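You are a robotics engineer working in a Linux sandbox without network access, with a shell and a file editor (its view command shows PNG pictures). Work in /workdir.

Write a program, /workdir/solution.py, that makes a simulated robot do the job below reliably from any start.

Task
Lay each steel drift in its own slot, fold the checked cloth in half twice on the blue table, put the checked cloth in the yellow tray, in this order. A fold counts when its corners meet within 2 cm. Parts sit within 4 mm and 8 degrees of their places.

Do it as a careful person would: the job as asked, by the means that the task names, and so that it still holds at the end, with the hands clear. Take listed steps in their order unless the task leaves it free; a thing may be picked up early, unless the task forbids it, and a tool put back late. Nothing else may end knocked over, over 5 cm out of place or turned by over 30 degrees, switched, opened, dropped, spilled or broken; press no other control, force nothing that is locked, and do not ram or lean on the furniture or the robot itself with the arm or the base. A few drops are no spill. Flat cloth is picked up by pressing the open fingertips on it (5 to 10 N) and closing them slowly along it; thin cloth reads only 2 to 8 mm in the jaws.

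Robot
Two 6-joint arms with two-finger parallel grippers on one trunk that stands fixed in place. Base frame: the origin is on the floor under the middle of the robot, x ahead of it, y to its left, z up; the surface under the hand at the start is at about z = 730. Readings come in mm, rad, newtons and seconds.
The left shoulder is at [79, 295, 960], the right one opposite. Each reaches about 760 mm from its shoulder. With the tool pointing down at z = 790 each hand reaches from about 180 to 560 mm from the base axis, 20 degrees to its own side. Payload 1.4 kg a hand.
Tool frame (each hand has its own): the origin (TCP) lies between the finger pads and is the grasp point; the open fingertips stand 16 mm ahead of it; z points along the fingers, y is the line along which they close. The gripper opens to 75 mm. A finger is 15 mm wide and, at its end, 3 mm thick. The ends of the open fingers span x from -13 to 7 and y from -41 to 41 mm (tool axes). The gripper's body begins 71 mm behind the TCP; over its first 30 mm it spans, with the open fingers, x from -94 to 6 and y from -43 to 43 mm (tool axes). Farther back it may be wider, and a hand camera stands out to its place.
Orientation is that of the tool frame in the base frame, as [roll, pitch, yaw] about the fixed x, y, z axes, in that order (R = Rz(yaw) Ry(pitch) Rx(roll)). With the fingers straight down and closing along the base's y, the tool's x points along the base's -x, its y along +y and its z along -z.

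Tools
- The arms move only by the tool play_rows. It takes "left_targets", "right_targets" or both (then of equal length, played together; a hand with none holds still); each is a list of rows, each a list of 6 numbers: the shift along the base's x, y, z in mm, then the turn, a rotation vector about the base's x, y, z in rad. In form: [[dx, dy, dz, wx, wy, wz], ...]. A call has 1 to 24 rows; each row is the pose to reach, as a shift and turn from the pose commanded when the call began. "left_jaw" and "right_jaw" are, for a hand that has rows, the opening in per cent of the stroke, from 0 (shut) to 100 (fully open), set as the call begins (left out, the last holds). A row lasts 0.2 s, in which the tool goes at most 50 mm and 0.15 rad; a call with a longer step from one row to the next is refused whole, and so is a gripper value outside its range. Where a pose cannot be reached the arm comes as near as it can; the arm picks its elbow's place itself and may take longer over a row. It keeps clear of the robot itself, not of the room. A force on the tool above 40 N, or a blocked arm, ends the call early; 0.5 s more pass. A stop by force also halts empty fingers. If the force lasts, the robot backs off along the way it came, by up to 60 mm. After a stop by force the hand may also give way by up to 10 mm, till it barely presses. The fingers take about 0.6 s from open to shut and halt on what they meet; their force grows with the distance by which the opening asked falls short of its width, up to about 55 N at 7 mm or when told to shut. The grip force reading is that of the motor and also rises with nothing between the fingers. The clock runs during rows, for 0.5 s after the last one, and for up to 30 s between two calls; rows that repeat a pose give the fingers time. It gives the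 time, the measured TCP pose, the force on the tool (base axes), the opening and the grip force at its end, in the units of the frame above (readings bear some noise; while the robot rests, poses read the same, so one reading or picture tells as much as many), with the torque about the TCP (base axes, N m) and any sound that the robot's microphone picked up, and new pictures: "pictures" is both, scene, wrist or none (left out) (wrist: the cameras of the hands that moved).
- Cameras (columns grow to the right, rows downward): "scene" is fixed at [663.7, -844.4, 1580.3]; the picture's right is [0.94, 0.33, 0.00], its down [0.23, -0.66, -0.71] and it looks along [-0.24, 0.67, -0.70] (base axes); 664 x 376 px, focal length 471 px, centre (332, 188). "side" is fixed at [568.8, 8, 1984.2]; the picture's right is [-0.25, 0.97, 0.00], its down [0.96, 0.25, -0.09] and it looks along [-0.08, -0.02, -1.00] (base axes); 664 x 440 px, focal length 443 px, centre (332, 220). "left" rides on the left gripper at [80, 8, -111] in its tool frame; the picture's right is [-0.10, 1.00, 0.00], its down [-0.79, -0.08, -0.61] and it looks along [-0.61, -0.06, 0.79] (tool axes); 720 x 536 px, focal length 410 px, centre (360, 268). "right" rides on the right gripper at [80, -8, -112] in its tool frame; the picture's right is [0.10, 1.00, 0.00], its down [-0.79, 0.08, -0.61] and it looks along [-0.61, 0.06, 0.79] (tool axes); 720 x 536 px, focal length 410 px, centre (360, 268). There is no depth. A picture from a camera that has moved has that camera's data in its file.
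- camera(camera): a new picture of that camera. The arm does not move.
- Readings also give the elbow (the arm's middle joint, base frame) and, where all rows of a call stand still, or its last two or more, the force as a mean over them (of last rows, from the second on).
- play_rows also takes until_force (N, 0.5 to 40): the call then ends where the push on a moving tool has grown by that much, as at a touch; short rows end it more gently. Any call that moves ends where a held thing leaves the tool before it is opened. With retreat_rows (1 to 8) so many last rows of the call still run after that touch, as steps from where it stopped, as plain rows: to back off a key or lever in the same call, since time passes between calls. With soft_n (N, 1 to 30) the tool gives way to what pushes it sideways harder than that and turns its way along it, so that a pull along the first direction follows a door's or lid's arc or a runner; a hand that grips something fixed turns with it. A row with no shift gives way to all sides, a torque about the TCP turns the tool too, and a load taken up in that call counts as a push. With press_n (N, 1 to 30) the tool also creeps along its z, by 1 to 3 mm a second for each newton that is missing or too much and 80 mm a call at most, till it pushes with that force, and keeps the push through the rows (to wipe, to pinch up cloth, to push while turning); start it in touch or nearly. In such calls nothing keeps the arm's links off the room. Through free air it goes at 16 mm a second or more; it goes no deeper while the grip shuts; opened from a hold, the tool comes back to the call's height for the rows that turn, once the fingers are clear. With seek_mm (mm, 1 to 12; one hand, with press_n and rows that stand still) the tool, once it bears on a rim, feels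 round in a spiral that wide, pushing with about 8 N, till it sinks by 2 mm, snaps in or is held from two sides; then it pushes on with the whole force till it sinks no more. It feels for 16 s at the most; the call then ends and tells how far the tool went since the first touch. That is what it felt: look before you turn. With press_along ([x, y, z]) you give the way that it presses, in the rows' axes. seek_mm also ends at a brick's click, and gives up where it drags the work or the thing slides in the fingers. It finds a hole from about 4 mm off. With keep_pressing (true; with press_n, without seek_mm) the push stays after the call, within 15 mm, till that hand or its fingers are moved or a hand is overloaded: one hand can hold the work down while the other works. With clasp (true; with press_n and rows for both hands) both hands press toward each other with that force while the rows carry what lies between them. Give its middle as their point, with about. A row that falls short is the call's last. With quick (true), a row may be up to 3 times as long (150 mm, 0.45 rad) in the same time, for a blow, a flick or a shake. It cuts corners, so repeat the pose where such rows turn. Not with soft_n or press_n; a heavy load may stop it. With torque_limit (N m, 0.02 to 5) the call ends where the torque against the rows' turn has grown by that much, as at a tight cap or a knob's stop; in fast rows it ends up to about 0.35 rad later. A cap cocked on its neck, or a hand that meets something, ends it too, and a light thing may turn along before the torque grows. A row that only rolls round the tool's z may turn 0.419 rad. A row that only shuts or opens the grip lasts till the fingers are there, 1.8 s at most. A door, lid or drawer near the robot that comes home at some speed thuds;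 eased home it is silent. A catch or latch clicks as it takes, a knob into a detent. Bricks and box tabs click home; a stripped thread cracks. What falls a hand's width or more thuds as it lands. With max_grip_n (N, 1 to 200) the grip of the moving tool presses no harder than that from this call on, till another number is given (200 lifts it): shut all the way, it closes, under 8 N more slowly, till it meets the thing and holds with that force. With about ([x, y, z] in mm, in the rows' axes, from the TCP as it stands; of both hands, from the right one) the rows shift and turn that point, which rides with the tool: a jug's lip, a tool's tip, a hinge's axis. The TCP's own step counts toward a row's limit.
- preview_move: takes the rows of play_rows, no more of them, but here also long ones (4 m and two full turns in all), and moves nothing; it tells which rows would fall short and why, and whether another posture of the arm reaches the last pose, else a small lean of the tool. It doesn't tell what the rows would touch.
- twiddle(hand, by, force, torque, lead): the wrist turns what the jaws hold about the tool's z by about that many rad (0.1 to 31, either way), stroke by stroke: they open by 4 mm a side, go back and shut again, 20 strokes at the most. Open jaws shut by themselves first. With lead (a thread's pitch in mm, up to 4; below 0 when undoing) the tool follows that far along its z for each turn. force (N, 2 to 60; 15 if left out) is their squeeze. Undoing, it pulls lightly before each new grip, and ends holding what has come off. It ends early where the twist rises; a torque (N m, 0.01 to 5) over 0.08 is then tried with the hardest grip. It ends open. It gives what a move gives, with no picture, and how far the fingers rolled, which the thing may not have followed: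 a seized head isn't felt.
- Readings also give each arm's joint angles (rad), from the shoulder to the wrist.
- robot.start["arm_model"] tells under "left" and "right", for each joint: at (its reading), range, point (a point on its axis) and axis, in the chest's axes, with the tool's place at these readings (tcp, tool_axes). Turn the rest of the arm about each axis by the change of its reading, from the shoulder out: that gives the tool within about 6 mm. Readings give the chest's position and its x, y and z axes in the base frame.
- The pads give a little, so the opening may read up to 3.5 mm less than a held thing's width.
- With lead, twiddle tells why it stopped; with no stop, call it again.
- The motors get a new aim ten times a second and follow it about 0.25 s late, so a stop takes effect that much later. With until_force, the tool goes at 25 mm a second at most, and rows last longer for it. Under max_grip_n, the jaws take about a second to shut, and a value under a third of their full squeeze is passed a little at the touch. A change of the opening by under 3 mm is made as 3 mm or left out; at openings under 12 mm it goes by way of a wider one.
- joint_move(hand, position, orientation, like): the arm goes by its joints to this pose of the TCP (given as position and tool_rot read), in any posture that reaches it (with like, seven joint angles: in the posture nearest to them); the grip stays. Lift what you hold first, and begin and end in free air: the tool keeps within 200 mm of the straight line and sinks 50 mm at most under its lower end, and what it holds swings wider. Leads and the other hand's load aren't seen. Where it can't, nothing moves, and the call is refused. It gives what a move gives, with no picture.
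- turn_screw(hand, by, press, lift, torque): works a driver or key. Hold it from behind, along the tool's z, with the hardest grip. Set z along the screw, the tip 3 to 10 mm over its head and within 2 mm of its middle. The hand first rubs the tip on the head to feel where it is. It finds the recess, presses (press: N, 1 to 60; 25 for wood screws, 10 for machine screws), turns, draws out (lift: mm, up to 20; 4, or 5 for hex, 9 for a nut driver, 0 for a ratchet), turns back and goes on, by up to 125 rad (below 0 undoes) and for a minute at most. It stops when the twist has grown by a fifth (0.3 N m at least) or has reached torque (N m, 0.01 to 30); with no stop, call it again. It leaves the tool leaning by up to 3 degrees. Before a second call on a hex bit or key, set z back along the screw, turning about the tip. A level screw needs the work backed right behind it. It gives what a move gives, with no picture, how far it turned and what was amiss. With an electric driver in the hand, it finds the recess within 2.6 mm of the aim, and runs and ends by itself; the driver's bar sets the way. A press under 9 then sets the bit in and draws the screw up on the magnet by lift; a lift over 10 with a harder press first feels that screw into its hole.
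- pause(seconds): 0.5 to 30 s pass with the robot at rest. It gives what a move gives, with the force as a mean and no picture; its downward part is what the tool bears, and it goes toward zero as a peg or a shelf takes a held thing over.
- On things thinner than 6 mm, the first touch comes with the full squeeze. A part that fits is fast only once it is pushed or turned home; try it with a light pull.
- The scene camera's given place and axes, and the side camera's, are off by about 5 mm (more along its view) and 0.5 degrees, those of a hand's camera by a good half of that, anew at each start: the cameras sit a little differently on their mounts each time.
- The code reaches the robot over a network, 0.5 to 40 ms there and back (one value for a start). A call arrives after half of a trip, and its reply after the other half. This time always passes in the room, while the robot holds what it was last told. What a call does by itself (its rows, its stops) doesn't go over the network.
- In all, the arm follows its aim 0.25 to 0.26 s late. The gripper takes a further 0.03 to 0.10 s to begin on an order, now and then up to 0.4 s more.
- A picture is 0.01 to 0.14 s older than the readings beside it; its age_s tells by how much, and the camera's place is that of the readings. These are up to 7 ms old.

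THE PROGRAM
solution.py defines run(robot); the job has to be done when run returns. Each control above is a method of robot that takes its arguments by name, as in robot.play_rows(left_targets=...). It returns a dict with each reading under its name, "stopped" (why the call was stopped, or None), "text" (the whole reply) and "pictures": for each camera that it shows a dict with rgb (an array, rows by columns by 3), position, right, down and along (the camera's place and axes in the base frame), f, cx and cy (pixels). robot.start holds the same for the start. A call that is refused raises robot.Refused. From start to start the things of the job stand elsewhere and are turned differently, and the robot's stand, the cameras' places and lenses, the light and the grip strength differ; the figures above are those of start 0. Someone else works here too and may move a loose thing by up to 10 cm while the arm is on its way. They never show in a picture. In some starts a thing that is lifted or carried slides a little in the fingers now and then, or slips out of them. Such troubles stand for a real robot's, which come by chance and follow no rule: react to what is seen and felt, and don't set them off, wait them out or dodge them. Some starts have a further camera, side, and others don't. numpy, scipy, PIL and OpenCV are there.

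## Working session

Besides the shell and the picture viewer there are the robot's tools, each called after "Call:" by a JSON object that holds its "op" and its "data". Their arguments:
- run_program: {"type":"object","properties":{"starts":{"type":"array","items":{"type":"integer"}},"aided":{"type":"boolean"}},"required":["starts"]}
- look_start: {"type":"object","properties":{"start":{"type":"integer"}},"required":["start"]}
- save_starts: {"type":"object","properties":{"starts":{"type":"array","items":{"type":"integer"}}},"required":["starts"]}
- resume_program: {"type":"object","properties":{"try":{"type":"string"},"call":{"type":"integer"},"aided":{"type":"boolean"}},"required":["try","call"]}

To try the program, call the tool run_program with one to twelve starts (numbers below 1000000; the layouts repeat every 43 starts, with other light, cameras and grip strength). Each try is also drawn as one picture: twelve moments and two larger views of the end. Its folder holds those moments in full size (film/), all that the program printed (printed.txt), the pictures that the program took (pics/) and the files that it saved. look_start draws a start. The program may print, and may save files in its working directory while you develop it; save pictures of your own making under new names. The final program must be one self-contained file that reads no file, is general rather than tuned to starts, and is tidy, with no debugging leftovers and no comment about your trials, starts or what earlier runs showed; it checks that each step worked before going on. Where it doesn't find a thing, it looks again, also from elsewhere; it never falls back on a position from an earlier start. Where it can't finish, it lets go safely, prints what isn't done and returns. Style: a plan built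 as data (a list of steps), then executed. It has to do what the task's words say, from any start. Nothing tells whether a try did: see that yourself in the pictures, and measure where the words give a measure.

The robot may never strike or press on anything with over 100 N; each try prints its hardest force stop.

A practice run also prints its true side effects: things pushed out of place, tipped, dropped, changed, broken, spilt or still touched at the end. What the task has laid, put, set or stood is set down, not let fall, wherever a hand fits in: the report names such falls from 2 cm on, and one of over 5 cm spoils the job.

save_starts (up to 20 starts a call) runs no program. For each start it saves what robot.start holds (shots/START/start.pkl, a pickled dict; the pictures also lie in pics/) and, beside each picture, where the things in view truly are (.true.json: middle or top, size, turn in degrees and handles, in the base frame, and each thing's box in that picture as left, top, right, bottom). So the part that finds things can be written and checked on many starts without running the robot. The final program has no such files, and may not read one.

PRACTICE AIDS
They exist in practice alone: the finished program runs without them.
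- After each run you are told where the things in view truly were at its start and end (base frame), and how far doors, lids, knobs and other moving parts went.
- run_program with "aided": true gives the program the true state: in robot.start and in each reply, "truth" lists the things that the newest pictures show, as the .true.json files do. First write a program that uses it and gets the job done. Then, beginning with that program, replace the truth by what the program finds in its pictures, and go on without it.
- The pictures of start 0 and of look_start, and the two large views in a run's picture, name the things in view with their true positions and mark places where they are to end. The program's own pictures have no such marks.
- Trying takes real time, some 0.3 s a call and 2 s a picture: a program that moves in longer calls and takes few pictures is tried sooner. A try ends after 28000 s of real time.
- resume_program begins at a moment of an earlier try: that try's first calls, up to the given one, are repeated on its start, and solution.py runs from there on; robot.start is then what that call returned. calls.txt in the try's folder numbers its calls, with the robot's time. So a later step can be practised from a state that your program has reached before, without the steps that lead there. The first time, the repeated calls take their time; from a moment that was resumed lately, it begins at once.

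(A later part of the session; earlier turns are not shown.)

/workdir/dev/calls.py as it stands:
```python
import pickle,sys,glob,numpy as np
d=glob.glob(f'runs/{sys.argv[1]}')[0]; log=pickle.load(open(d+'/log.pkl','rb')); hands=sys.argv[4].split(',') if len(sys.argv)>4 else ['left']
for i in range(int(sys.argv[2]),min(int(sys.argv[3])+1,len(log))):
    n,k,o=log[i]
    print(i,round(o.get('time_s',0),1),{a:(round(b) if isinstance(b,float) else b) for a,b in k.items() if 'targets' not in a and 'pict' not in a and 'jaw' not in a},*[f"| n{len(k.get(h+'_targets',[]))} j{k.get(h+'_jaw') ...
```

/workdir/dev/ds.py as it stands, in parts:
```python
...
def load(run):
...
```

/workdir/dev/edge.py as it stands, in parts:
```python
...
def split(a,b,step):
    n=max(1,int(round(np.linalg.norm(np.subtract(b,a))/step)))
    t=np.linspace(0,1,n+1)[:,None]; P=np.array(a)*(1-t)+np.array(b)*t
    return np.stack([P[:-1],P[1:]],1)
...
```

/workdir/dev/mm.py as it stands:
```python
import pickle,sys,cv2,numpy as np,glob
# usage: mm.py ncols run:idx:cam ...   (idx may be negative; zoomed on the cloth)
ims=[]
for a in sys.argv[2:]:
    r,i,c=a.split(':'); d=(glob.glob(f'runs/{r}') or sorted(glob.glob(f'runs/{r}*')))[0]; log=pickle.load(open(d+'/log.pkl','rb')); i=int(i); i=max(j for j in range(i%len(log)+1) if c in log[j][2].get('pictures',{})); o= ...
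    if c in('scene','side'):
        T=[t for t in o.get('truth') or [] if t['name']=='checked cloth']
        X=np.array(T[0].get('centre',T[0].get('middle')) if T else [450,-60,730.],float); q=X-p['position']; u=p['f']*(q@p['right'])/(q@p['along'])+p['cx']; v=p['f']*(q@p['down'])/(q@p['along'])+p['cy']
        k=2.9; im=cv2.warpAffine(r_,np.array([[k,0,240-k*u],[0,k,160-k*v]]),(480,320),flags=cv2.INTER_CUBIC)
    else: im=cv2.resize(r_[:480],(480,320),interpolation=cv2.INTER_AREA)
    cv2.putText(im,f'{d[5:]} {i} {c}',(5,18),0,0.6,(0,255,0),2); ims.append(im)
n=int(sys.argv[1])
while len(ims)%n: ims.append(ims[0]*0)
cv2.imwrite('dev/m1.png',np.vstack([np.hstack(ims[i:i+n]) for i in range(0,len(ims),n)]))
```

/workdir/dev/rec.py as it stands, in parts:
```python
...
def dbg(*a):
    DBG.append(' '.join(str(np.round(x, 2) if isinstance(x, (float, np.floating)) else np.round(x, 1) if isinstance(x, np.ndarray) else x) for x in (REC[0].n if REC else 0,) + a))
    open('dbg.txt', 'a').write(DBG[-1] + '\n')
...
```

Call:
{"op": "run_program", "data": {"starts": [1,3,4,7,9,13,21,27], "aided": true}}

```text
start 1: the program ran to its end; ended at 307 s after 171 calls; force stops 0; side effects: none; picture: runs/102_start1/film.png
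truly, at the start (base frame, mm): long drift middle [380.0, 444.0, 738.0], turned -85.0 degrees; medium drift middle [303.0, 175.0, 738.0], turned 106.0 degrees; short drift middle [384.0, 268.0, 738.0], turned -103.0 degrees; stubby drift middle [452.0, 263.0, 738.0], turned 90.0 degrees; tiny drift middle [380.0, 159.0, 738.0], turned 161.0 degrees; checked cloth middle [485.0, -35.0, 731.0], its own corners [[312.0, 103.0, 731.0], [350.0, -210.0, 731.0], [662.0, -173.0, 731.0], [625.0, 141.0, 731.0]], 100% lying open; blue table top [545.0, 35.0, 730.0], turned -90.0 degrees; yellow tray top [429.0, -353.0, 734.0], turned -86.0 degrees; yellow tray middle [429.0, -353.0, 745.0], turned -86.0 degrees
truly, at the end (base frame, mm): long drift middle [380.0, 444.0, 738.0], turned -85.0 degrees; medium drift middle [303.0, 175.0, 738.0], turned 106.0 degrees; short drift middle [384.0, 268.0, 738.0], turned -103.0 degrees; stubby drift middle [452.0, 263.0, 738.0], turned 90.0 degrees; tiny drift middle [380.0, 159.0, 738.0], turned 161.0 degrees; checked cloth middle [416.0, 8.0, 735.0], its own corners [[512.0, 2.0, 733.0], [531.0, -10.0, 731.0], [513.0, -35.0, 734.0], [513.0, -3.0, 731.0]], 29% lying open; blue table top [545.0, 35.0, 730.0], turned -90.0 degrees; yellow tray top [429.0, -353.0, 734.0], turned -86.0 degrees; yellow tray middle [429.0, -353.0, 745.0], turned -86.0 degrees
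59 scoop 47 44 jaws 2.7 2.4 behind 0.02 0.0 | 73 fold1 L -6,2,4 R 1,4,5 top 27 | 83 fold1 L 0,6,4 R 4,0,5 top 8 | 86 try 66 22 | 100 scoop 50 50 jaws 3.4 6.5 behind 0.0 0.0 | 103 fold1 L 0,6,4 R 0,1,4 top 12 | 105 try 60 22 | 119 scoop 46 43 jaws 4.8 6.8 behind 0.0 0.0 | 122 fold1 L -1,5,4 R 7,-2,4 top 24 | 124 try 66 0 | 137 scoop 52 48 jaws 3.1 9.5 behind 0.0 0.0 | 140 fold1 L -1,5,4 R 4,1,2 top 22 | 142 try 60 0 | 155 scoop 48 44 jaws 3.1 5.1 behind 0.0 0.0 | 170 fold2 -1,5,2 18,-7,0 0,-32,3 XY 37 ALL 37 top 29

start 3: the program ran to its end; ended at 238 s after 132 calls; force stops 1, the hardest at 40 N; side effects: wiper is still touched; picture: runs/102_start3/film.png
truly, at the start (base frame, mm): long drift middle [367.0, 248.0, 738.0], turned 93.0 degrees; medium drift middle [320.0, 302.0, 738.0], turned -84.0 degrees; short drift middle [415.0, 275.0, 738.0], turned -85.0 degrees; stubby drift middle [533.0, 467.0, 738.0], turned -60.0 degrees; tiny drift middle [438.0, 168.0, 738.0], turned -88.0 degrees; checked cloth middle [435.0, -31.0, 731.0], its own corners [[257.0, 101.0, 731.0], [307.0, -211.0, 731.0], [617.0, -162.0, 731.0], [568.0, 150.0, 731.0]], 100% lying open; blue table top [545.0, 35.0, 730.0], turned -90.0 degrees; yellow tray top [479.0, -329.0, 734.0], turned -90.0 degrees; yellow tray middle [479.0, -329.0, 745.0], turned -90.0 degrees
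truly, at the end (base frame, mm): long drift middle [367.0, 248.0, 738.0], turned 93.0 degrees; medium drift middle [320.0, 302.0, 738.0], turned -84.0 degrees; short drift middle [415.0, 275.0, 738.0], turned -85.0 degrees; stubby drift middle [533.0, 467.0, 738.0], turned -60.0 degrees; tiny drift middle [438.0, 168.0, 738.0], turned -88.0 degrees; checked cloth middle [413.0, 5.0, 732.0], its own corners [[585.0, 11.0, 733.0], [335.0, -112.0, 734.0], [336.0, -114.0, 732.0], [587.0, 9.0, 731.0]], 50% lying open; blue table top [545.0, 35.0, 730.0], turned -90.0 degrees; yellow tray top [479.0, -329.0, 734.0], turned -90.0 degrees; yellow tray middle [479.0, -329.0, 745.0], turned -90.0 degrees
  132  1 (left hand): the force on the tool passed its limit at 40 N
59 scoop 44 45 jaws 2.5 2.5 behind 0.0 0.0 | 72 fold1 L -6,2,4 R -2,4,6 top 9 | 82 fold1 L 0,5,3 R 3,2,6 top 8 | 85 try 66 22 | 99 scoop 52 49 jaws 4.0 4.7 behind 0.0 0.0 | 102 fold1 L 0,5,3 R 3,2,3 top 22 | 104 try 60 22 | 118 scoop 45 42 jaws 3.1 6.5 behind 0.0 0.0 | 121 fold1 L -1,4,3 R 2,3,3 top 11 | 123 try 66 0 | 132 FAILED Trouble("a pose is out of the left arm's reach")

start 4: the program ran to its end; ended at 306 s after 166 calls; force stops 0; side effects: none; picture: runs/102_start4/film.png
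truly, at the start (base frame, mm): long drift middle [403.0, 308.0, 738.0], turned -96.0 degrees; medium drift middle [344.0, 189.0, 738.0], turned 101.0 degrees; short drift middle [450.0, 251.0, 738.0], turned -94.0 degrees; stubby drift middle [485.0, 403.0, 738.0], turned 163.0 degrees; tiny drift middle [427.0, 147.0, 738.0], turned -100.0 degrees; checked cloth middle [515.0, -30.0, 731.0], its own corners [[333.0, 96.0, 731.0], [392.0, -214.0, 731.0], [700.0, -156.0, 731.0], [642.0, 154.0, 731.0]], 100% lying open; blue table top [595.0, 35.0, 730.0], turned -90.0 degrees; yellow tray top [560.0, -338.0, 734.0], turned -94.0 degrees
truly, at the end (base frame, mm): long drift middle [403.0, 308.0, 738.0], turned -96.0 degrees; medium drift middle [344.0, 189.0, 738.0], turned 101.0 degrees; short drift middle [450.0, 251.0, 738.0], turned -94.0 degrees; stubby drift middle [485.0, 403.0, 738.0], turned 163.0 degrees; tiny drift middle [462.0, 154.0, 738.0], turned -39.0 degrees; checked cloth middle [420.0, -2.0, 737.0], its own corners [[509.0, -45.0, 732.0], [512.0, -35.0, 735.0], [504.0, -49.0, 738.0], [512.0, -39.0, 731.0]], 24% lying open; blue table top [595.0, 35.0, 730.0], turned -90.0 degrees; yellow tray top [560.0, -338.0, 734.0], turned -94.0 degrees; yellow tray middle [560.0, -338.0, 745.0], turned -94.0 degrees
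57 scoop 44 44 jaws 2.6 2.9 behind 0.0 0.0 | 70 fold1 L -6,3,3 R 1,4,7 top 13 | 80 fold1 L 1,3,1 R 4,1,7 top 9 | 83 try 60 0 | 96 scoop 43 40 jaws 3.7 5.7 behind 0.0 0.0 | 99 fold1 L 2,3,1 R 2,0,2 top 9 | 101 try 66 22 | 114 scoop 51 47 jaws 4.4 5.9 behind 0.0 0.0 | 117 fold1 L -6,-5,1 R 5,2,8 top 16 | 119 try 60 22 | 132 scoop 47 42 jaws 4.2 5.3 behind 0.0 0.0 | 135 fold1 L -6,-6,1 R 0,1,2 top 14 | 137 try 66 0 | 150 scoop 53 45 jaws 2.0 4.4 behind 0.0 0.0 | 165 fold2 -3,-6,1 0,4,4 -8,-10,7 XY 16 ALL 16 top 37

start 7: the program ran to its end; ended at 330 s after 178 calls; force stops 1, the hardest at 40 N; side effects: none; picture: runs/102_start7/film.png
truly, at the start (base frame, mm): long drift middle [369.0, 307.0, 738.0], turned -93.0 degrees; medium drift middle [327.0, 388.0, 738.0], turned 93.0 degrees; short drift middle [294.0, 167.0, 738.0], turned -71.0 degrees; stubby drift middle [411.0, 354.0, 738.0], turned 89.0 degrees; tiny drift middle [372.0, 166.0, 738.0], turned 68.0 degrees; checked cloth middle [448.0, -38.0, 731.0], its own corners [[283.0, 110.0, 731.0], [303.0, -205.0, 731.0], [616.0, -186.0, 731.0], [598.0, 129.0, 731.0]], 100% lying open; blue table top [545.0, 35.0, 730.0], turned -90.0 degrees; yellow tray top [461.0, -355.0, 734.0], turned -92.0 degrees; yellow tray middle [461.0, -355.0, 745.0], turned -92.0 degrees
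truly, at the end (base frame, mm): long drift middle [369.0, 307.0, 738.0], turned -93.0 degrees; medium drift middle [327.0, 388.0, 738.0], turned 93.0 degrees; short drift middle [294.0, 167.0, 738.0], turned -71.0 degrees; stubby drift middle [411.0, 354.0, 738.0], turned 89.0 degrees; tiny drift middle [372.0, 166.0, 738.0], turned 68.0 degrees; checked cloth middle [370.0, -39.0, 732.0], its own corners [[540.0, -59.0, 732.0], [249.0, -148.0, 743.0], [246.0, -148.0, 739.0], [545.0, -53.0, 731.0]], 50% lying open; blue table top [545.0, 35.0, 730.0], turned -90.0 degrees; yellow tray top [461.0, -355.0, 734.0], turned -92.0 degrees; yellow tray middle [461.0, -355.0, 745.0], turned -92.0 degrees
  158  2 (left hand): the force on the tool passed its limit at 40 N
59 scoop 45 46 jaws 2.4 2.4 behind 0.0 0.0 | 73 fold1 L -5,3,2 R -1,7,8 top 9 | 83 fold1 L 1,5,2 R 5,2,7 top 8 | 86 try 66 0 | 99 scoop 49 50 jaws 3.8 5.9 behind 0.0 0.0 | 102 fold1 L 1,4,1 R 6,-1,5 top 24 | 104 try 60 0 | 117 scoop 44 41 jaws 5.2 5.9 behind 0.0 0.0 | 120 fold1 L -3,-3,1 R 1,0,10 top 18 | 122 try 66 22 | 136 scoop 50 49 jaws 1.8 3.1 behind 0.0 0.0 | 139 fold1 L -6,-6,1 R 4,-6,3 top 25 | 149 try 60 22 | 163 scoop 43 41 jaws 0.0 3.8 behind 0.0 0.0 | 166 fold1 L -5,-6,1 R 3,0,4 top 23 | 178 try 60 22 | 178 FAILED Trouble("the cloth is out of the left arm's reach")

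start 9: the program ran to its end; ended at 308 s after 171 calls; force stops 3, the hardest at 40 N; side effects: none; picture: runs/102_start9/film.png
truly, at the start (base frame, mm): long drift middle [384.0, 300.0, 738.0], turned -101.0 degrees; medium drift middle [305.0, 194.0, 738.0], turned -117.0 degrees; short drift middle [472.0, 433.0, 738.0], turned -145.0 degrees; stubby drift middle [292.0, 394.0, 738.0], turned -49.0 degrees; tiny drift middle [446.0, 224.0, 738.0], turned -64.0 degrees; checked cloth middle [485.0, -35.0, 731.0], its own corners [[312.0, 103.0, 731.0], [350.0, -210.0, 731.0], [662.0, -173.0, 731.0], [625.0, 141.0, 731.0]], 100% lying open; blue table top [545.0, 35.0, 730.0], turned -90.0 degrees; yellow tray top [568.0, -346.0, 734.0], turned -90.0 degrees
truly, at the end (base frame, mm): long drift middle [384.0, 300.0, 738.0], turned -101.0 degrees; medium drift middle [305.0, 194.0, 738.0], turned -117.0 degrees; short drift middle [472.0, 433.0, 738.0], turned -145.0 degrees; stubby drift middle [292.0, 394.0, 738.0], turned -49.0 degrees; tiny drift middle [446.0, 224.0, 738.0], turned -64.0 degrees; checked cloth middle [376.0, -38.0, 732.0], its own corners [[544.0, -57.0, 733.0], [258.0, -162.0, 732.0], [259.0, -160.0, 731.0], [553.0, -44.0, 731.0]], 51% lying open; blue table top [545.0, 35.0, 730.0], turned -90.0 degrees; yellow tray top [568.0, -346.0, 734.0], turned -90.0 degrees; yellow tray middle [568.0, -346.0, 745.0], turned -90.0 degrees
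  130  3 (left hand): the force on the tool passed its limit at 40 N
  149  5 (left hand): the force on the tool passed its limit at 40 N
  151  3 (left hand): the force on the tool passed its limit at 40 N
59 scoop 46 45 jaws 2.4 2.7 behind 0.0 0.0 | 73 fold1 L -6,2,2 R -2,3,7 top 10 | 83 fold1 L 1,5,2 R 2,2,7 top 10 | 86 try 66 0 | 98 scoop 52 48 jaws 3.6 4.8 behind 0.0 0.0 | 101 fold1 L 0,5,2 R 1,2,4 top 15 | 103 try 60 0 | 116 scoop 48 42 jaws 3.6 5.9 behind 0.0 0.0 | 119 fold1 L -6,-8,1 R 6,3,11 top 20 | 121 try 66 22 | 135 scoop 54 50 jaws 1.3 5.0 behind 0.0 0.0 | 138 fold1 L -9,-14,2 R 7,0,6 top 20 | 142 try 60 22 | 156 scoop 48 42 jaws 0.0 5.0 behind 0.0 0.0 | 159 fold1 L -9,-13,2 R -1,-2,1 top 20 | 171 try 60 22 | 171 FAILED Trouble("the cloth is out of the left arm's reach")

start 13: the program ran to its end; ended at 307 s after 162 calls; force stops 0; side effects: none; picture: runs/102_start13/film.png
truly, at the start (base frame, mm): long drift middle [405.0, 260.0, 738.0], turned -92.0 degrees; medium drift middle [345.0, 279.0, 738.0], turned 89.0 degrees; short drift middle [493.0, 305.0, 738.0], turned 147.0 degrees; stubby drift middle [517.0, 441.0, 738.0], turned -161.0 degrees; tiny drift middle [435.0, 131.0, 738.0], turned -5.0 degrees; checked cloth middle [535.0, -35.0, 731.0], its own corners [[362.0, 103.0, 731.0], [400.0, -210.0, 731.0], [712.0, -173.0, 731.0], [674.0, 141.0, 731.0]], 100% lying open; blue table top [595.0, 35.0, 730.0], turned -90.0 degrees; yellow tray top [587.0, -355.0, 734.0], turned -87.0 degrees
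truly, at the end (base frame, mm): long drift middle [405.0, 260.0, 738.0], turned -92.0 degrees; medium drift middle [345.0, 279.0, 738.0], turned 89.0 degrees; short drift middle [493.0, 305.0, 738.0], turned 147.0 degrees; stubby drift middle [517.0, 441.0, 738.0], turned -161.0 degrees; tiny drift middle [435.0, 132.0, 738.0], turned -3.0 degrees; checked cloth middle [420.0, -15.0, 735.0], its own corners [[500.0, -60.0, 731.0], [530.0, -68.0, 735.0], [506.0, -85.0, 740.0], [508.0, -44.0, 731.0]], 29% lying open; blue table top [595.0, 35.0, 730.0], turned -90.0 degrees; yellow tray top [587.0, -355.0, 734.0], turned -87.0 degrees; yellow tray middle [587.0, -355.0, 745.0], turned -87.0 degrees
57 scoop 45 44 jaws 2.4 2.8 behind 0.0 0.0 | 71 fold1 L -5,1,5 R 0,3,6 top 7 | 81 fold1 L 0,2,4 R 3,1,6 top 8 | 84 try 60 22 | 98 scoop 44 42 jaws 3.6 7.0 behind 0.0 0.0 | 101 fold1 L 1,2,4 R 3,0,1 top 12 | 103 try 66 0 | 114 scoop 49 49 jaws 4.0 6.4 behind 0.0 0.0 | 117 fold1 L -7,-8,2 R 2,-2,6 top 17 | 119 try 60 0 | 130 scoop 44 42 jaws 4.2 6.2 behind 0.0 0.0 | 133 fold1 L -9,-17,2 R 4,-1,3 top 21 | 135 try 66 22 | 147 scoop 54 49 jaws 3.2 4.6 behind 0.0 0.0 | 161 fold2 -8,-16,0 22,-24,4 -2,-41,9 XY 41 ALL 42 top 22

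start 21: the program ran to its end; ended at 221 s after 123 calls; force stops 0; side effects: none; picture: runs/102_start21/film.png
truly, at the start (base frame, mm): long drift middle [411.0, 333.0, 738.0], turned -94.0 degrees; medium drift middle [276.0, 190.0, 738.0], turned 83.0 degrees; short drift middle [334.0, 220.0, 738.0], turned -89.0 degrees; stubby drift middle [289.0, 422.0, 738.0], turned -81.0 degrees; tiny drift middle [336.0, 382.0, 738.0], turned 85.0 degrees; checked cloth middle [435.0, -35.0, 731.0], its own corners [[262.0, 103.0, 731.0], [300.0, -210.0, 731.0], [612.0, -173.0, 731.0], [575.0, 141.0, 731.0]], 100% lying open; blue table top [495.0, 35.0, 730.0], turned -90.0 degrees; yellow tray top [471.0, -320.0, 734.0], turned -88.0 degrees; yellow tray middle [471.0, -320.0, 745.0], turned -88.0 degrees
truly, at the end (base frame, mm): long drift middle [411.0, 333.0, 738.0], turned -94.0 degrees; medium drift middle [276.0, 190.0, 738.0], turned 83.0 degrees; short drift middle [334.0, 220.0, 738.0], turned -89.0 degrees; stubby drift middle [289.0, 422.0, 738.0], turned -81.0 degrees; tiny drift middle [336.0, 382.0, 738.0], turned 85.0 degrees; checked cloth middle [400.0, 9.0, 732.0], its own corners [[574.0, 17.0, 733.0], [292.0, -124.0, 734.0], [288.0, -124.0, 731.0], [574.0, 10.0, 731.0]], 52% lying open; blue table top [495.0, 35.0, 730.0], turned -90.0 degrees; yellow tray top [471.0, -320.0, 734.0], turned -88.0 degrees; yellow tray middle [471.0, -320.0, 745.0], turned -88.0 degrees
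59 scoop 46 47 jaws 2.3 2.3 behind 0.0 0.0 | 73 fold1 L -8,4,2 R 0,6,4 top 11 | 83 fold1 L 1,8,2 R 6,2,4 top 10 | 86 try 60 22 | 100 scoop 45 43 jaws 3.5 6.1 behind 0.0 0.0 | 103 fold1 L 0,8,2 R 7,1,4 top 13 | 105 try 66 0 | 118 scoop 53 48 jaws 2.6 6.2 behind 0.0 0.0 | 121 fold1 L 0,7,2 R 4,0,3 top 11 | 123 try 60 0 | 123 FAILED Trouble("the cloth is out of the left arm's reach")

start 27: the program ran to its end; ended at 299 s after 167 calls; force stops 0; side effects: none; picture: runs/102_start27/film.png
truly, at the start (base frame, mm): long drift middle [310.0, 280.0, 738.0], turned -90.0 degrees; medium drift middle [254.0, 292.0, 738.0], turned -103.0 degrees; short drift middle [398.0, 389.0, 738.0], turned -84.0 degrees; stubby drift middle [393.0, 242.0, 738.0], turned -107.0 degrees; tiny drift middle [330.0, 140.0, 738.0], turned -30.0 degrees; checked cloth middle [435.0, -35.0, 731.0], its own corners [[262.0, 103.0, 731.0], [300.0, -210.0, 731.0], [612.0, -173.0, 731.0], [575.0, 141.0, 731.0]], 100% lying open; blue table top [495.0, 35.0, 730.0], turned -90.0 degrees; yellow tray top [396.0, -344.0, 734.0], turned -92.0 degrees; yellow tray middle [396.0, -344.0, 745.0], turned -92.0 degrees
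truly, at the end (base frame, mm): long drift middle [310.0, 280.0, 738.0], turned -90.0 degrees; medium drift middle [254.0, 292.0, 738.0], turned -103.0 degrees; short drift middle [398.0, 389.0, 738.0], turned -84.0 degrees; stubby drift middle [393.0, 242.0, 738.0], turned -107.0 degrees; tiny drift middle [330.0, 140.0, 738.0], turned -30.0 degrees; checked cloth middle [409.0, -33.0, 735.0], its own corners [[503.0, -59.0, 733.0], [497.0, -56.0, 747.0], [496.0, -65.0, 747.0], [507.0, -52.0, 731.0]], 27% lying open; blue table top [495.0, 35.0, 730.0], turned -90.0 degrees; yellow tray top [396.0, -344.0, 734.0], turned -92.0 degrees; yellow tray middle [396.0, -344.0, 745.0], turned -92.0 degrees
57 scoop 45 44 jaws 2.2 2.9 behind 0.03 0.0 | 71 fold1 L -3,3,1 R 0,2,6 top 7 | 81 fold1 L 2,3,1 R 2,0,6 top 7 | 84 try 60 0 | 96 scoop 45 42 jaws 3.4 4.6 behind 0.0 0.0 | 99 fold1 L 1,3,1 R 4,1,6 top 12 | 101 try 66 22 | 115 scoop 51 48 jaws 4.6 6.2 behind 0.0 0.0 | 118 fold1 L 0,0,2 R 0,0,4 top 24 | 120 try 60 22 | 134 scoop 46 43 jaws 3.8 3.7 behind 0.0 0.0 | 137 fold1 L -1,-2,1 R -2,0,4 top 15 | 139 try 66 0 | 151 scoop 53 48 jaws 4.2 4.2 behind 0.0 0.0 | 166 fold2 -4,-7,2 -10,-4,16 -11,-13,16 XY 17 ALL 23 top 22
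```

```bash
cd /workdir; cat > dev/t84.py <<'E'
import glob,sys,re,numpy as np,pickle,collections
n=collections.Counter()
for d in sorted(glob.glob('runs/0[7-9][0-9]_start*')+glob.glob('runs/1*_start*')):
    try: log=pickle.load(open(d+'/log.pkl','rb'))
    except Exception as e: continue
    prev={}; pz=None; n['runs']+=1
    for i,(nm,k,o) in enumerate(log):
        if 'left_position' not in o: continue
        z=min(o['left_position'][2],o['right_position'][2])
        closed=min(o['left_gripper_width'],o['right_gripper_width'])<20
        if o.get('stopped') and 'left the tool' in o['stopped']:
            w=log[i-1][2].get('left_gripper_width'); n['slip_drift' if w and w>12 and w<25 else 'slip_other']+=1
            if not(w and 12<w<25): print(d,i,o['stopped'][:60],w)
        for t in o.get('truth') or []:
            c=t.get('centre') or t.get('top')
            if c is None: continue
            key=t['name']+str('centre' in t)
            if key in prev and np.hypot(*(np.array(c)-prev[key])[:2])>12 and not closed and pz and not pz[1] and (('cloth' not in key and 'tray' not in key and z>760 and pz[0]>760) or 'tray' in key or (z>790 and pz[0]>790)):
                n[t['name']]+=1
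                if 'drift' not in key: print(d,i,key,prev[key],c,round(z),round(pz[0]))
            prev[key]=np.array(c)
        pz=(z,closed)
print(n)
E
timeout 550 python3 dev/t84.py | tail -30
```

```text
runs/070_start5 123 stopped in row 1 (left hand): the held thing left the tool;  6.4
runs/075_start15 14 stopped in row 3 (right hand): the held thing left the tool; 29.5
runs/075_start15 44 stopped in row 3 (left hand): the held thing left the tool;  28.7
runs/075_start15 169 stopped in row 3 (left hand): the held thing left the tool;  38.4
runs/085_start33 12 stopped in row 2 (right hand): the held thing left the tool; 55.6
runs/096_start12 56 stopped in row 3 (left hand): the held thing left the tool;  0.0
runs/096_start33 269 stopped in row 4 (left hand): the held thing left the tool;  0.0
runs/100_start19 265 checked clothTrue [389. -14. 746.] [266.0, -252.0, 796.0] 929 834
runs/100_start19 271 checked clothTrue [ 264. -252.  795.] [273.0, -225.0, 802.0] 931 929
runs/100_start19 273 checked clothTrue [ 272. -227.  802.] [264.0, -253.0, 795.0] 930 931
runs/100_start19 276 checked clothTrue [ 264. -252.  796.] [260.0, -269.0, 754.0] 835 929
runs/100_start19 282 yellow trayFalse [ 377. -344.  734.] [365.0, -318.0, 734.0] 772 774
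runs/100_start19 282 yellow trayTrue [ 377. -344.  745.] [365.0, -318.0, 745.0] 772 774
Counter({'runs': 98, 'slip_drift': 19, 'long drift': 11, 'slip_other': 7, 'checked cloth': 4, 'medium drift': 3, 'tiny drift': 2, 'yellow tray': 2, 'stubby drift': 1})
```

```bash
cd /workdir; python3 dev/calls.py runs/100_start19 276 286 right 2>&1 | cut -c1-200; grep -n -B2 -A2 -E '^(5[3-9]) ' runs/096_start12/dbg.txt | cut -c1-140 | head -20;  python3 dev/calls.py runs/096_start12 53 58 left | cut -c1-200; python3 dev/calls.py runs/096_start33 266 271 left | cut -c1-200; grep -E '^2[67][0-9] ' runs/096_start33/dbg.txt | cut -c1-140
```

```text
Traceback (most recent call last):
  File "/workdir/dev/calls.py", line 2, in <module>
    d=glob.glob(f'runs/{sys.argv[1]}')[0]; log=pickle.load(open(d+'/log.pkl','rb')); hands=sys.argv[4].split(',') if len(sys.argv)>4 else ['left']
      ~~~~~~~~~~~~~~~~~~~~~~~~~~~~~~~~^^^
IndexError: list index out of range
5-42 t squared 381,77,0 384,-240,0 700,-239,0 698,79,0 jaws 0.3 0.0
6-44 cloth [527.5 -79.3] 0.01 [320.8 312.3] 1.02
7:57 B 5 top 5 taken 32 31 soft 0.3 3.3 jaws 0.0 3.0 L -20 18 -19 R -1 9 -17
8-61 B unflat 11.0 308.08
9-68 B 0 top 11 taken 39 37 soft 9.9 2.7 jaws 2.4 2.7 L 13 18 -3 R 3 4 -21
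270 B 3 top 6 taken 38 44 soft 16.4 51.0 jaws 0.0 2.1 L -4 -13 -140 R -13 34 -89Traceback (most recent call last):
  File "/workdir/dev/calls.py", line 2, in <module>
    d=glob.glob(f'runs/{sys.argv[1]}')[0]; log=pickle.load(open(d+'/log.pkl','rb')); hands=sys.argv[4].split(',') if len(sys.argv)>4 else ['left']
      ~~~~~~~~~~~~~~~~~~~~~~~~~~~~~~~~^^^
IndexError: list index out of range
Traceback (most recent call last):
  File "/workdir/dev/calls.py", line 2, in <module>
    d=glob.glob(f'runs/{sys.argv[1]}')[0]; log=pickle.load(open(d+'/log.pkl','rb')); hands=sys.argv[4].split(',') if len(sys.argv)>4 else ['left']
      ~~~~~~~~~~~~~~~~~~~~~~~~~~~~~~~~^^^
IndexError: list index out of range
```

```bash
cd /workdir; python3 - <<'E'
import pickle,numpy as np
log=pickle.load(open('runs/100_start19/log.pkl','rb'))
for i in range(277,285):
    n,k,o=log[i]
    if 'right_position' in o: print(i,np.round(o['right_position']),np.round(o['right_tool_rot'],2),np.round(o['right_ft_force']),o['right_gripper_width'],[t.get('top') for t in o['truth'] if 'tray' in t['name']][:1],(o['stopped'] or '')[:40])
E
grep -l "wiper\|cloth" runs/10[01]*/printed.txt | head -2; ls runs/101_start19; cat runs/101_start19/printed.txt | head -5; grep -n "^17[5-7] " runs/101_start19/calls.txt | cut -c1-300
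```

```text
277 [ 285. -255.  778.] [ 2.16 -0.08 -3.14] [ 1. -1.  3.] 49.8 [[377.0, -344.0, 734.0]] 
278 [ 286. -255.  776.] [ 2.16 -0.08 -3.13] [0. 1. 3.] 49.8 [[377.0, -344.0, 734.0]] 
279 [ 286. -256.  776.] [ 2.16 -0.06 -3.13] [ 0. -1.  2.] 49.8 [[377.0, -344.0, 734.0]] 
280 [ 286. -254.  774.] [ 2.15 -0.07 -3.14] [-0. -1.  6.] 49.8 [[377.0, -344.0, 734.0]] 
281 [ 286. -254.  774.] [ 2.15 -0.07 -3.14] [ 0. -0.  8.] 49.8 [[377.0, -344.0, 734.0]] 
282 [ 285. -218.  772.] [ 2.16 -0.07  3.14] [ 2. -3.  3.] 49.8 [[365.0, -318.0, 734.0]] 
283 [ 285. -218.  772.] [ 2.16 -0.07  3.14] [ 1. -2.  2.] 49.8 [[365.0, -318.0, 734.0]] 
284 [ 286. -218.  770.] [ 2.09 -0.1   3.12] [-1. -1. 11.] 4.8 [[362.0, -310.0, 734.0]] 
calls.txt
dbg.txt
film
film.png
log.pkl
pics
printed.txt
rig.pkl
solution.py
step0.pkl
step1.pkl
step2.pkl
step3.pkl
step4.pkl
step5.pkl
step6.pkl
variant 0
233 scoop 47 46 jaws 2.4 2.4 behind 0.0 0.0 | 247 fold1 L -4,3,3 R -1,4,4 top 10 | 257 fold1 L 2,4,2 R 3,1,4 top 10 | 273 scoop 50 51 jaws 3.6 4.8 behind 0.0 0.0 | 281 dragged 15.32 | 296 fold2 -1,-1,1 15,1,11 -3,-8,7 XY 20 ALL 20 top 27 | 312 fold2 1,-2,1 4,14,10 7,-5,4 XY 19 ALL 20 top 27 | 328 end 1,2,2 2,13,8 7,-4,4 XY 17 ALL 18 top 32
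175:175 295.7 s play_rows
176:176 297.4 s play_rows
177:177 298.4 s play_rows
```

```bash
cd /workdir; for s in 32 12 17; do awk '/ step 4/{f=1} f' runs/101_start$s/dbg.txt | cut -c1-130; grep ' board ' runs/101_start$s/dbg.txt; done; python3 dev/mm.py 3 101_start32:318:scene 101_start32:306:scene 101_start12:308:scene; ls runs/101_start32/film
```

```text
287 step 4 tray [ 567.2 -420.8] 0.02 [222. 222.] 1.41
294 tray [ 567.2 -420.8] 0.02 [222. 222.] 1.4
296 cloth [459.1 -99.9] 0.36 [155.4 159.5] 1.02
302 T fold2 -2,0,2 -1,13,10 1,-11,5 XY 24 ALL 24 top 26
303 step 5 tray [ 567.2 -420.8] 0.02 [222. 222.] 1.4
305 cloth [445.8 -89.7] -0.07 [157.  157.9] 1.02
308 t before 522,-40,2 523,-27,10 525,-51,5 524,-40,0 jaws 65.9 49.8
309 t under 527,-27,2 529,-14,10 529,-38,5 529,-27,0 jaws 65.9 50.0
311 t shut 527,-23,2 530,-10,9 529,-34,5 529,-23,0 jaws 65.9 3.4
312 t lifted 522,-52,2 524,-40,9 524,-63,6 524,-52,0 jaws 65.9 3.2
313 t rim 668,-255,2 670,-244,6 668,-266,6 670,-255,0 jaws 65.9 3.2
314 t laid 672,-377,5 673,-368,10 673,-385,9 673,-379,4 jaws 65.9 3.2
318 T end -1,2,1 0,10,6 0,-6,5 XY 16 ALL 16 top 31
319 step 6 tray [ 567.2 -420.8] 0.02 [222. 222.] 1.4
24 board [635.1 190.5 746. ] -0.01
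275 step 4 tray [ 553.2 -374.4] -0.04 [222. 222.] 1.24
282 tray [ 553.2 -374.4] -0.04 [222. 222.] 1.24
284 cloth [423.3 -49.8] 0.28 [161.8 157.4] 1.03
290 T fold2 -3,0,2 -2,17,0 2,8,6 XY 17 ALL 17 top 24
291 step 5 tray [ 553.2 -374.4] -0.04 [222. 222.] 1.24
293 cloth [440.8 -41.5] -0.02 [159.3 157.8] 1.01
298 t before 531,16,2 532,33,0 536,24,6 534,16,0 jaws 66.3 49.5
299 t under 534,32,2 535,49,0 539,40,6 537,32,0 jaws 66.3 49.5
301 t shut 535,38,2 536,55,5 540,46,6 537,38,0 jaws 66.3 3.3
302 t lifted 535,8,2 536,23,5 540,14,5 537,8,0 jaws 66.3 3.0
303 t rim 659,-194,2 662,-179,5 665,-188,5 661,-194,0 jaws 66.3 3.0
304 t laid 654,-316,5 658,-306,7 660,-313,10 656,-318,4 jaws 66.3 3.0
308 T end -2,1,1 2,11,3 4,4,6 XY 11 ALL 11 top 30
309 step 6 tray [ 553.2 -374.4] -0.04 [222. 222.] 1.24
26 board [616.  238.4 746. ] 0.01
256 step 4 tray [ 389.4 -373.1] -0.06 [222. 222.] 1.33
263 tray [ 389.4 -373.1] -0.06 [222. 222.] 1.32
273 cloth [421.7 -12.1] 0.13 [143.3 146.2] 0.98
279 T fold2 -2,1,1 2,8,7 4,1,6 XY 8 ALL 10 top 30
280 step 5 tray [ 389.4 -373.1] -0.06 [222. 222.] 1.32
282 cloth [388.4 -54.9] 0.04 [165.4 143.2] 0.94
285 t before 451,37,1 455,44,7 457,37,6 453,36,0 jaws 74.9 49.7
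286 t under 449,55,1 454,62,7 456,55,7 452,53,0 jaws 74.9 49.7
288 t shut 449,55,1 453,62,8 455,55,7 451,53,0 jaws 74.9 3.8
289 t lifted 453,23,1 457,28,7 460,21,6 456,21,0 jaws 74.9 3.8
290 t rim 475,-177,1 480,-172,3 482,-179,3 478,-179,0 jaws 74.9 3.8
291 t laid 465,-295,5 469,-294,9 471,-298,9 466,-298,4 jaws 74.9 3.8
295 T end -1,2,1 3,3,5 5,-1,5 XY 6 ALL 7 top 27
296 step 6 tray [ 389.4 -373.1] -0.06 [222. 222.] 1.32
24 board [544.6 251.9 746. ] -0.01
00_0s.png
01_35s.png
02_68s.png
03_106s.png
04_156s.png
05_220s.png
06_342s.png
07_375s.png
08_457s.png
09_509s.png
10_537s.png
11_571s.png
```

View /workdir/runs/101_start32/film.png

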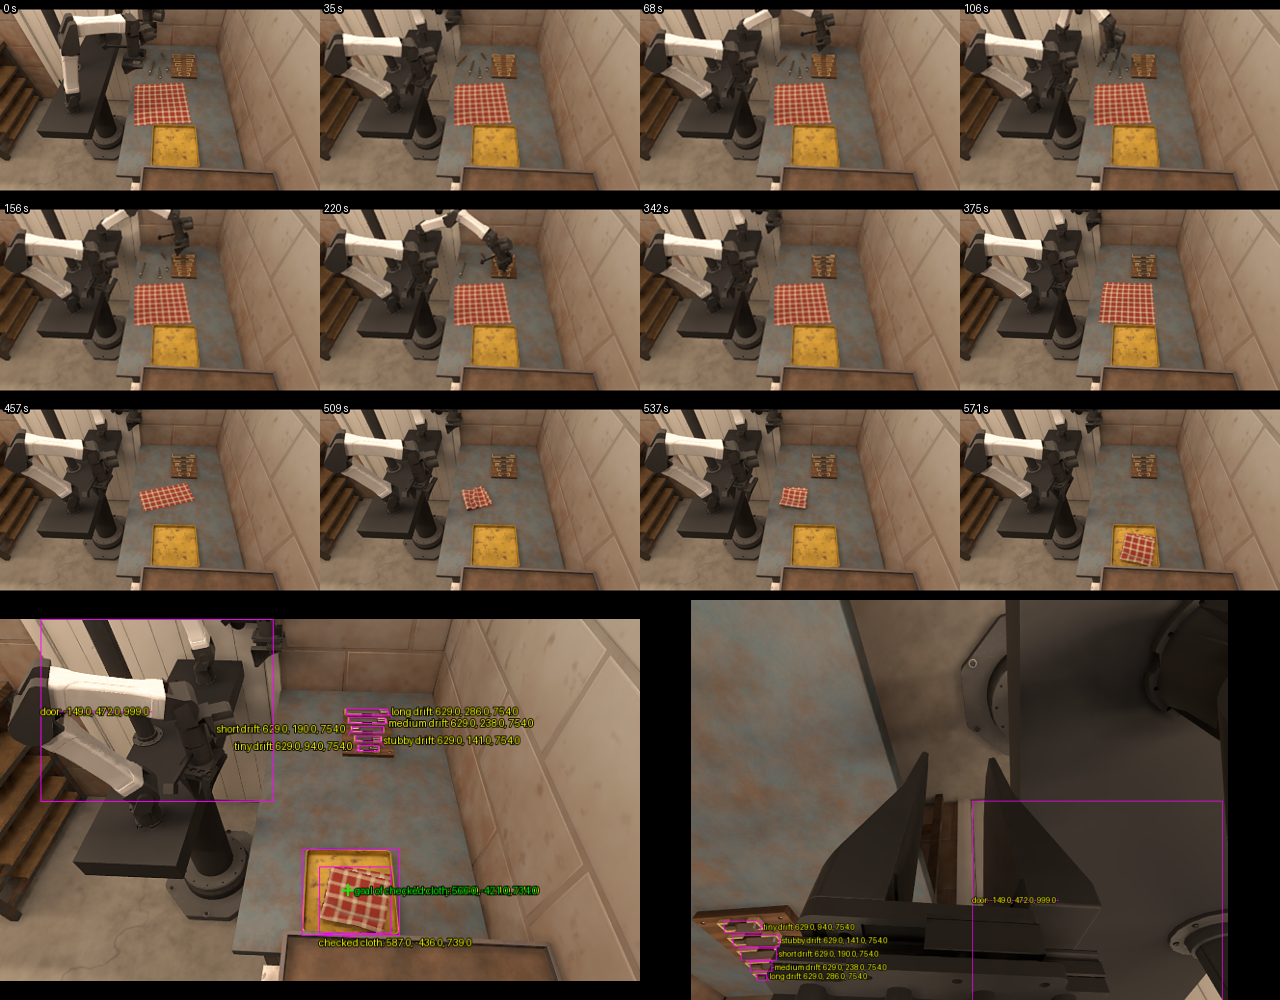

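```bash
cd /workdir; python3 - <<'E'
import pickle,numpy as np
from scipy.spatial.transform import Rotation as Ro
for s in (2,19,23,34,26,17,32,12):
    d=f'runs/101_start{s}'; log=pickle.load(open(d+'/log.pkl','rb')); L=open(d+'/dbg.txt').read().splitlines()
    out=[]
    for t in ('shut','rim','laid'):
        n=[int(l.split()[0]) for l in L if l.split()[2:3]==[t]][-1]
        R=Ro.from_euler('xyz',log[n][2]['right_tool_rot']).as_matrix(); out.append(R[:,2].round(2))
    T={t['name']:t for o in [x[2] for x in log] for t in o.get('truth') or []}
    print(s,*out,np.array(T['checked cloth']['centre'][:2])-(T['yellow tray'].get('centre') or T['yellow tray']['top'])[:2])
E
```

```text
2 [ 0.03  0.82 -0.58] [ 0.06  0.61 -0.79] [ 0.05  0.07 -1.  ] [ 2. -5.]
19 [-0.06  0.82 -0.57] [-0.12  0.65 -0.75] [-0.09  0.15 -0.98] [4. 5.]
23 [ 0.04  0.85 -0.53] [ 0.05  0.65 -0.76] [ 0.04  0.12 -0.99] [  3. -12.]
34 [ 0.03  0.84 -0.54] [ 0.14  0.64 -0.75] [ 0.09  0.11 -0.99] [-2. -9.]
26 [ 0.05  0.84 -0.54] [ 0.02  0.66 -0.75] [ 0.03  0.13 -0.99] [  3. -12.]
17 [-0.05  0.82 -0.57] [ 0.02  0.63 -0.78] [-0.02  0.1  -0.99] [ -3. -15.]
32 [ 0.04  0.81 -0.59] [ 0.19  0.6  -0.78] [ 0.24 -0.02 -0.97] [ 21. -15.]
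12 [ 0.04  0.84 -0.53] [ 0.18  0.65 -0.74] [ 0.21  0.07 -0.97] [12. -7.]
```

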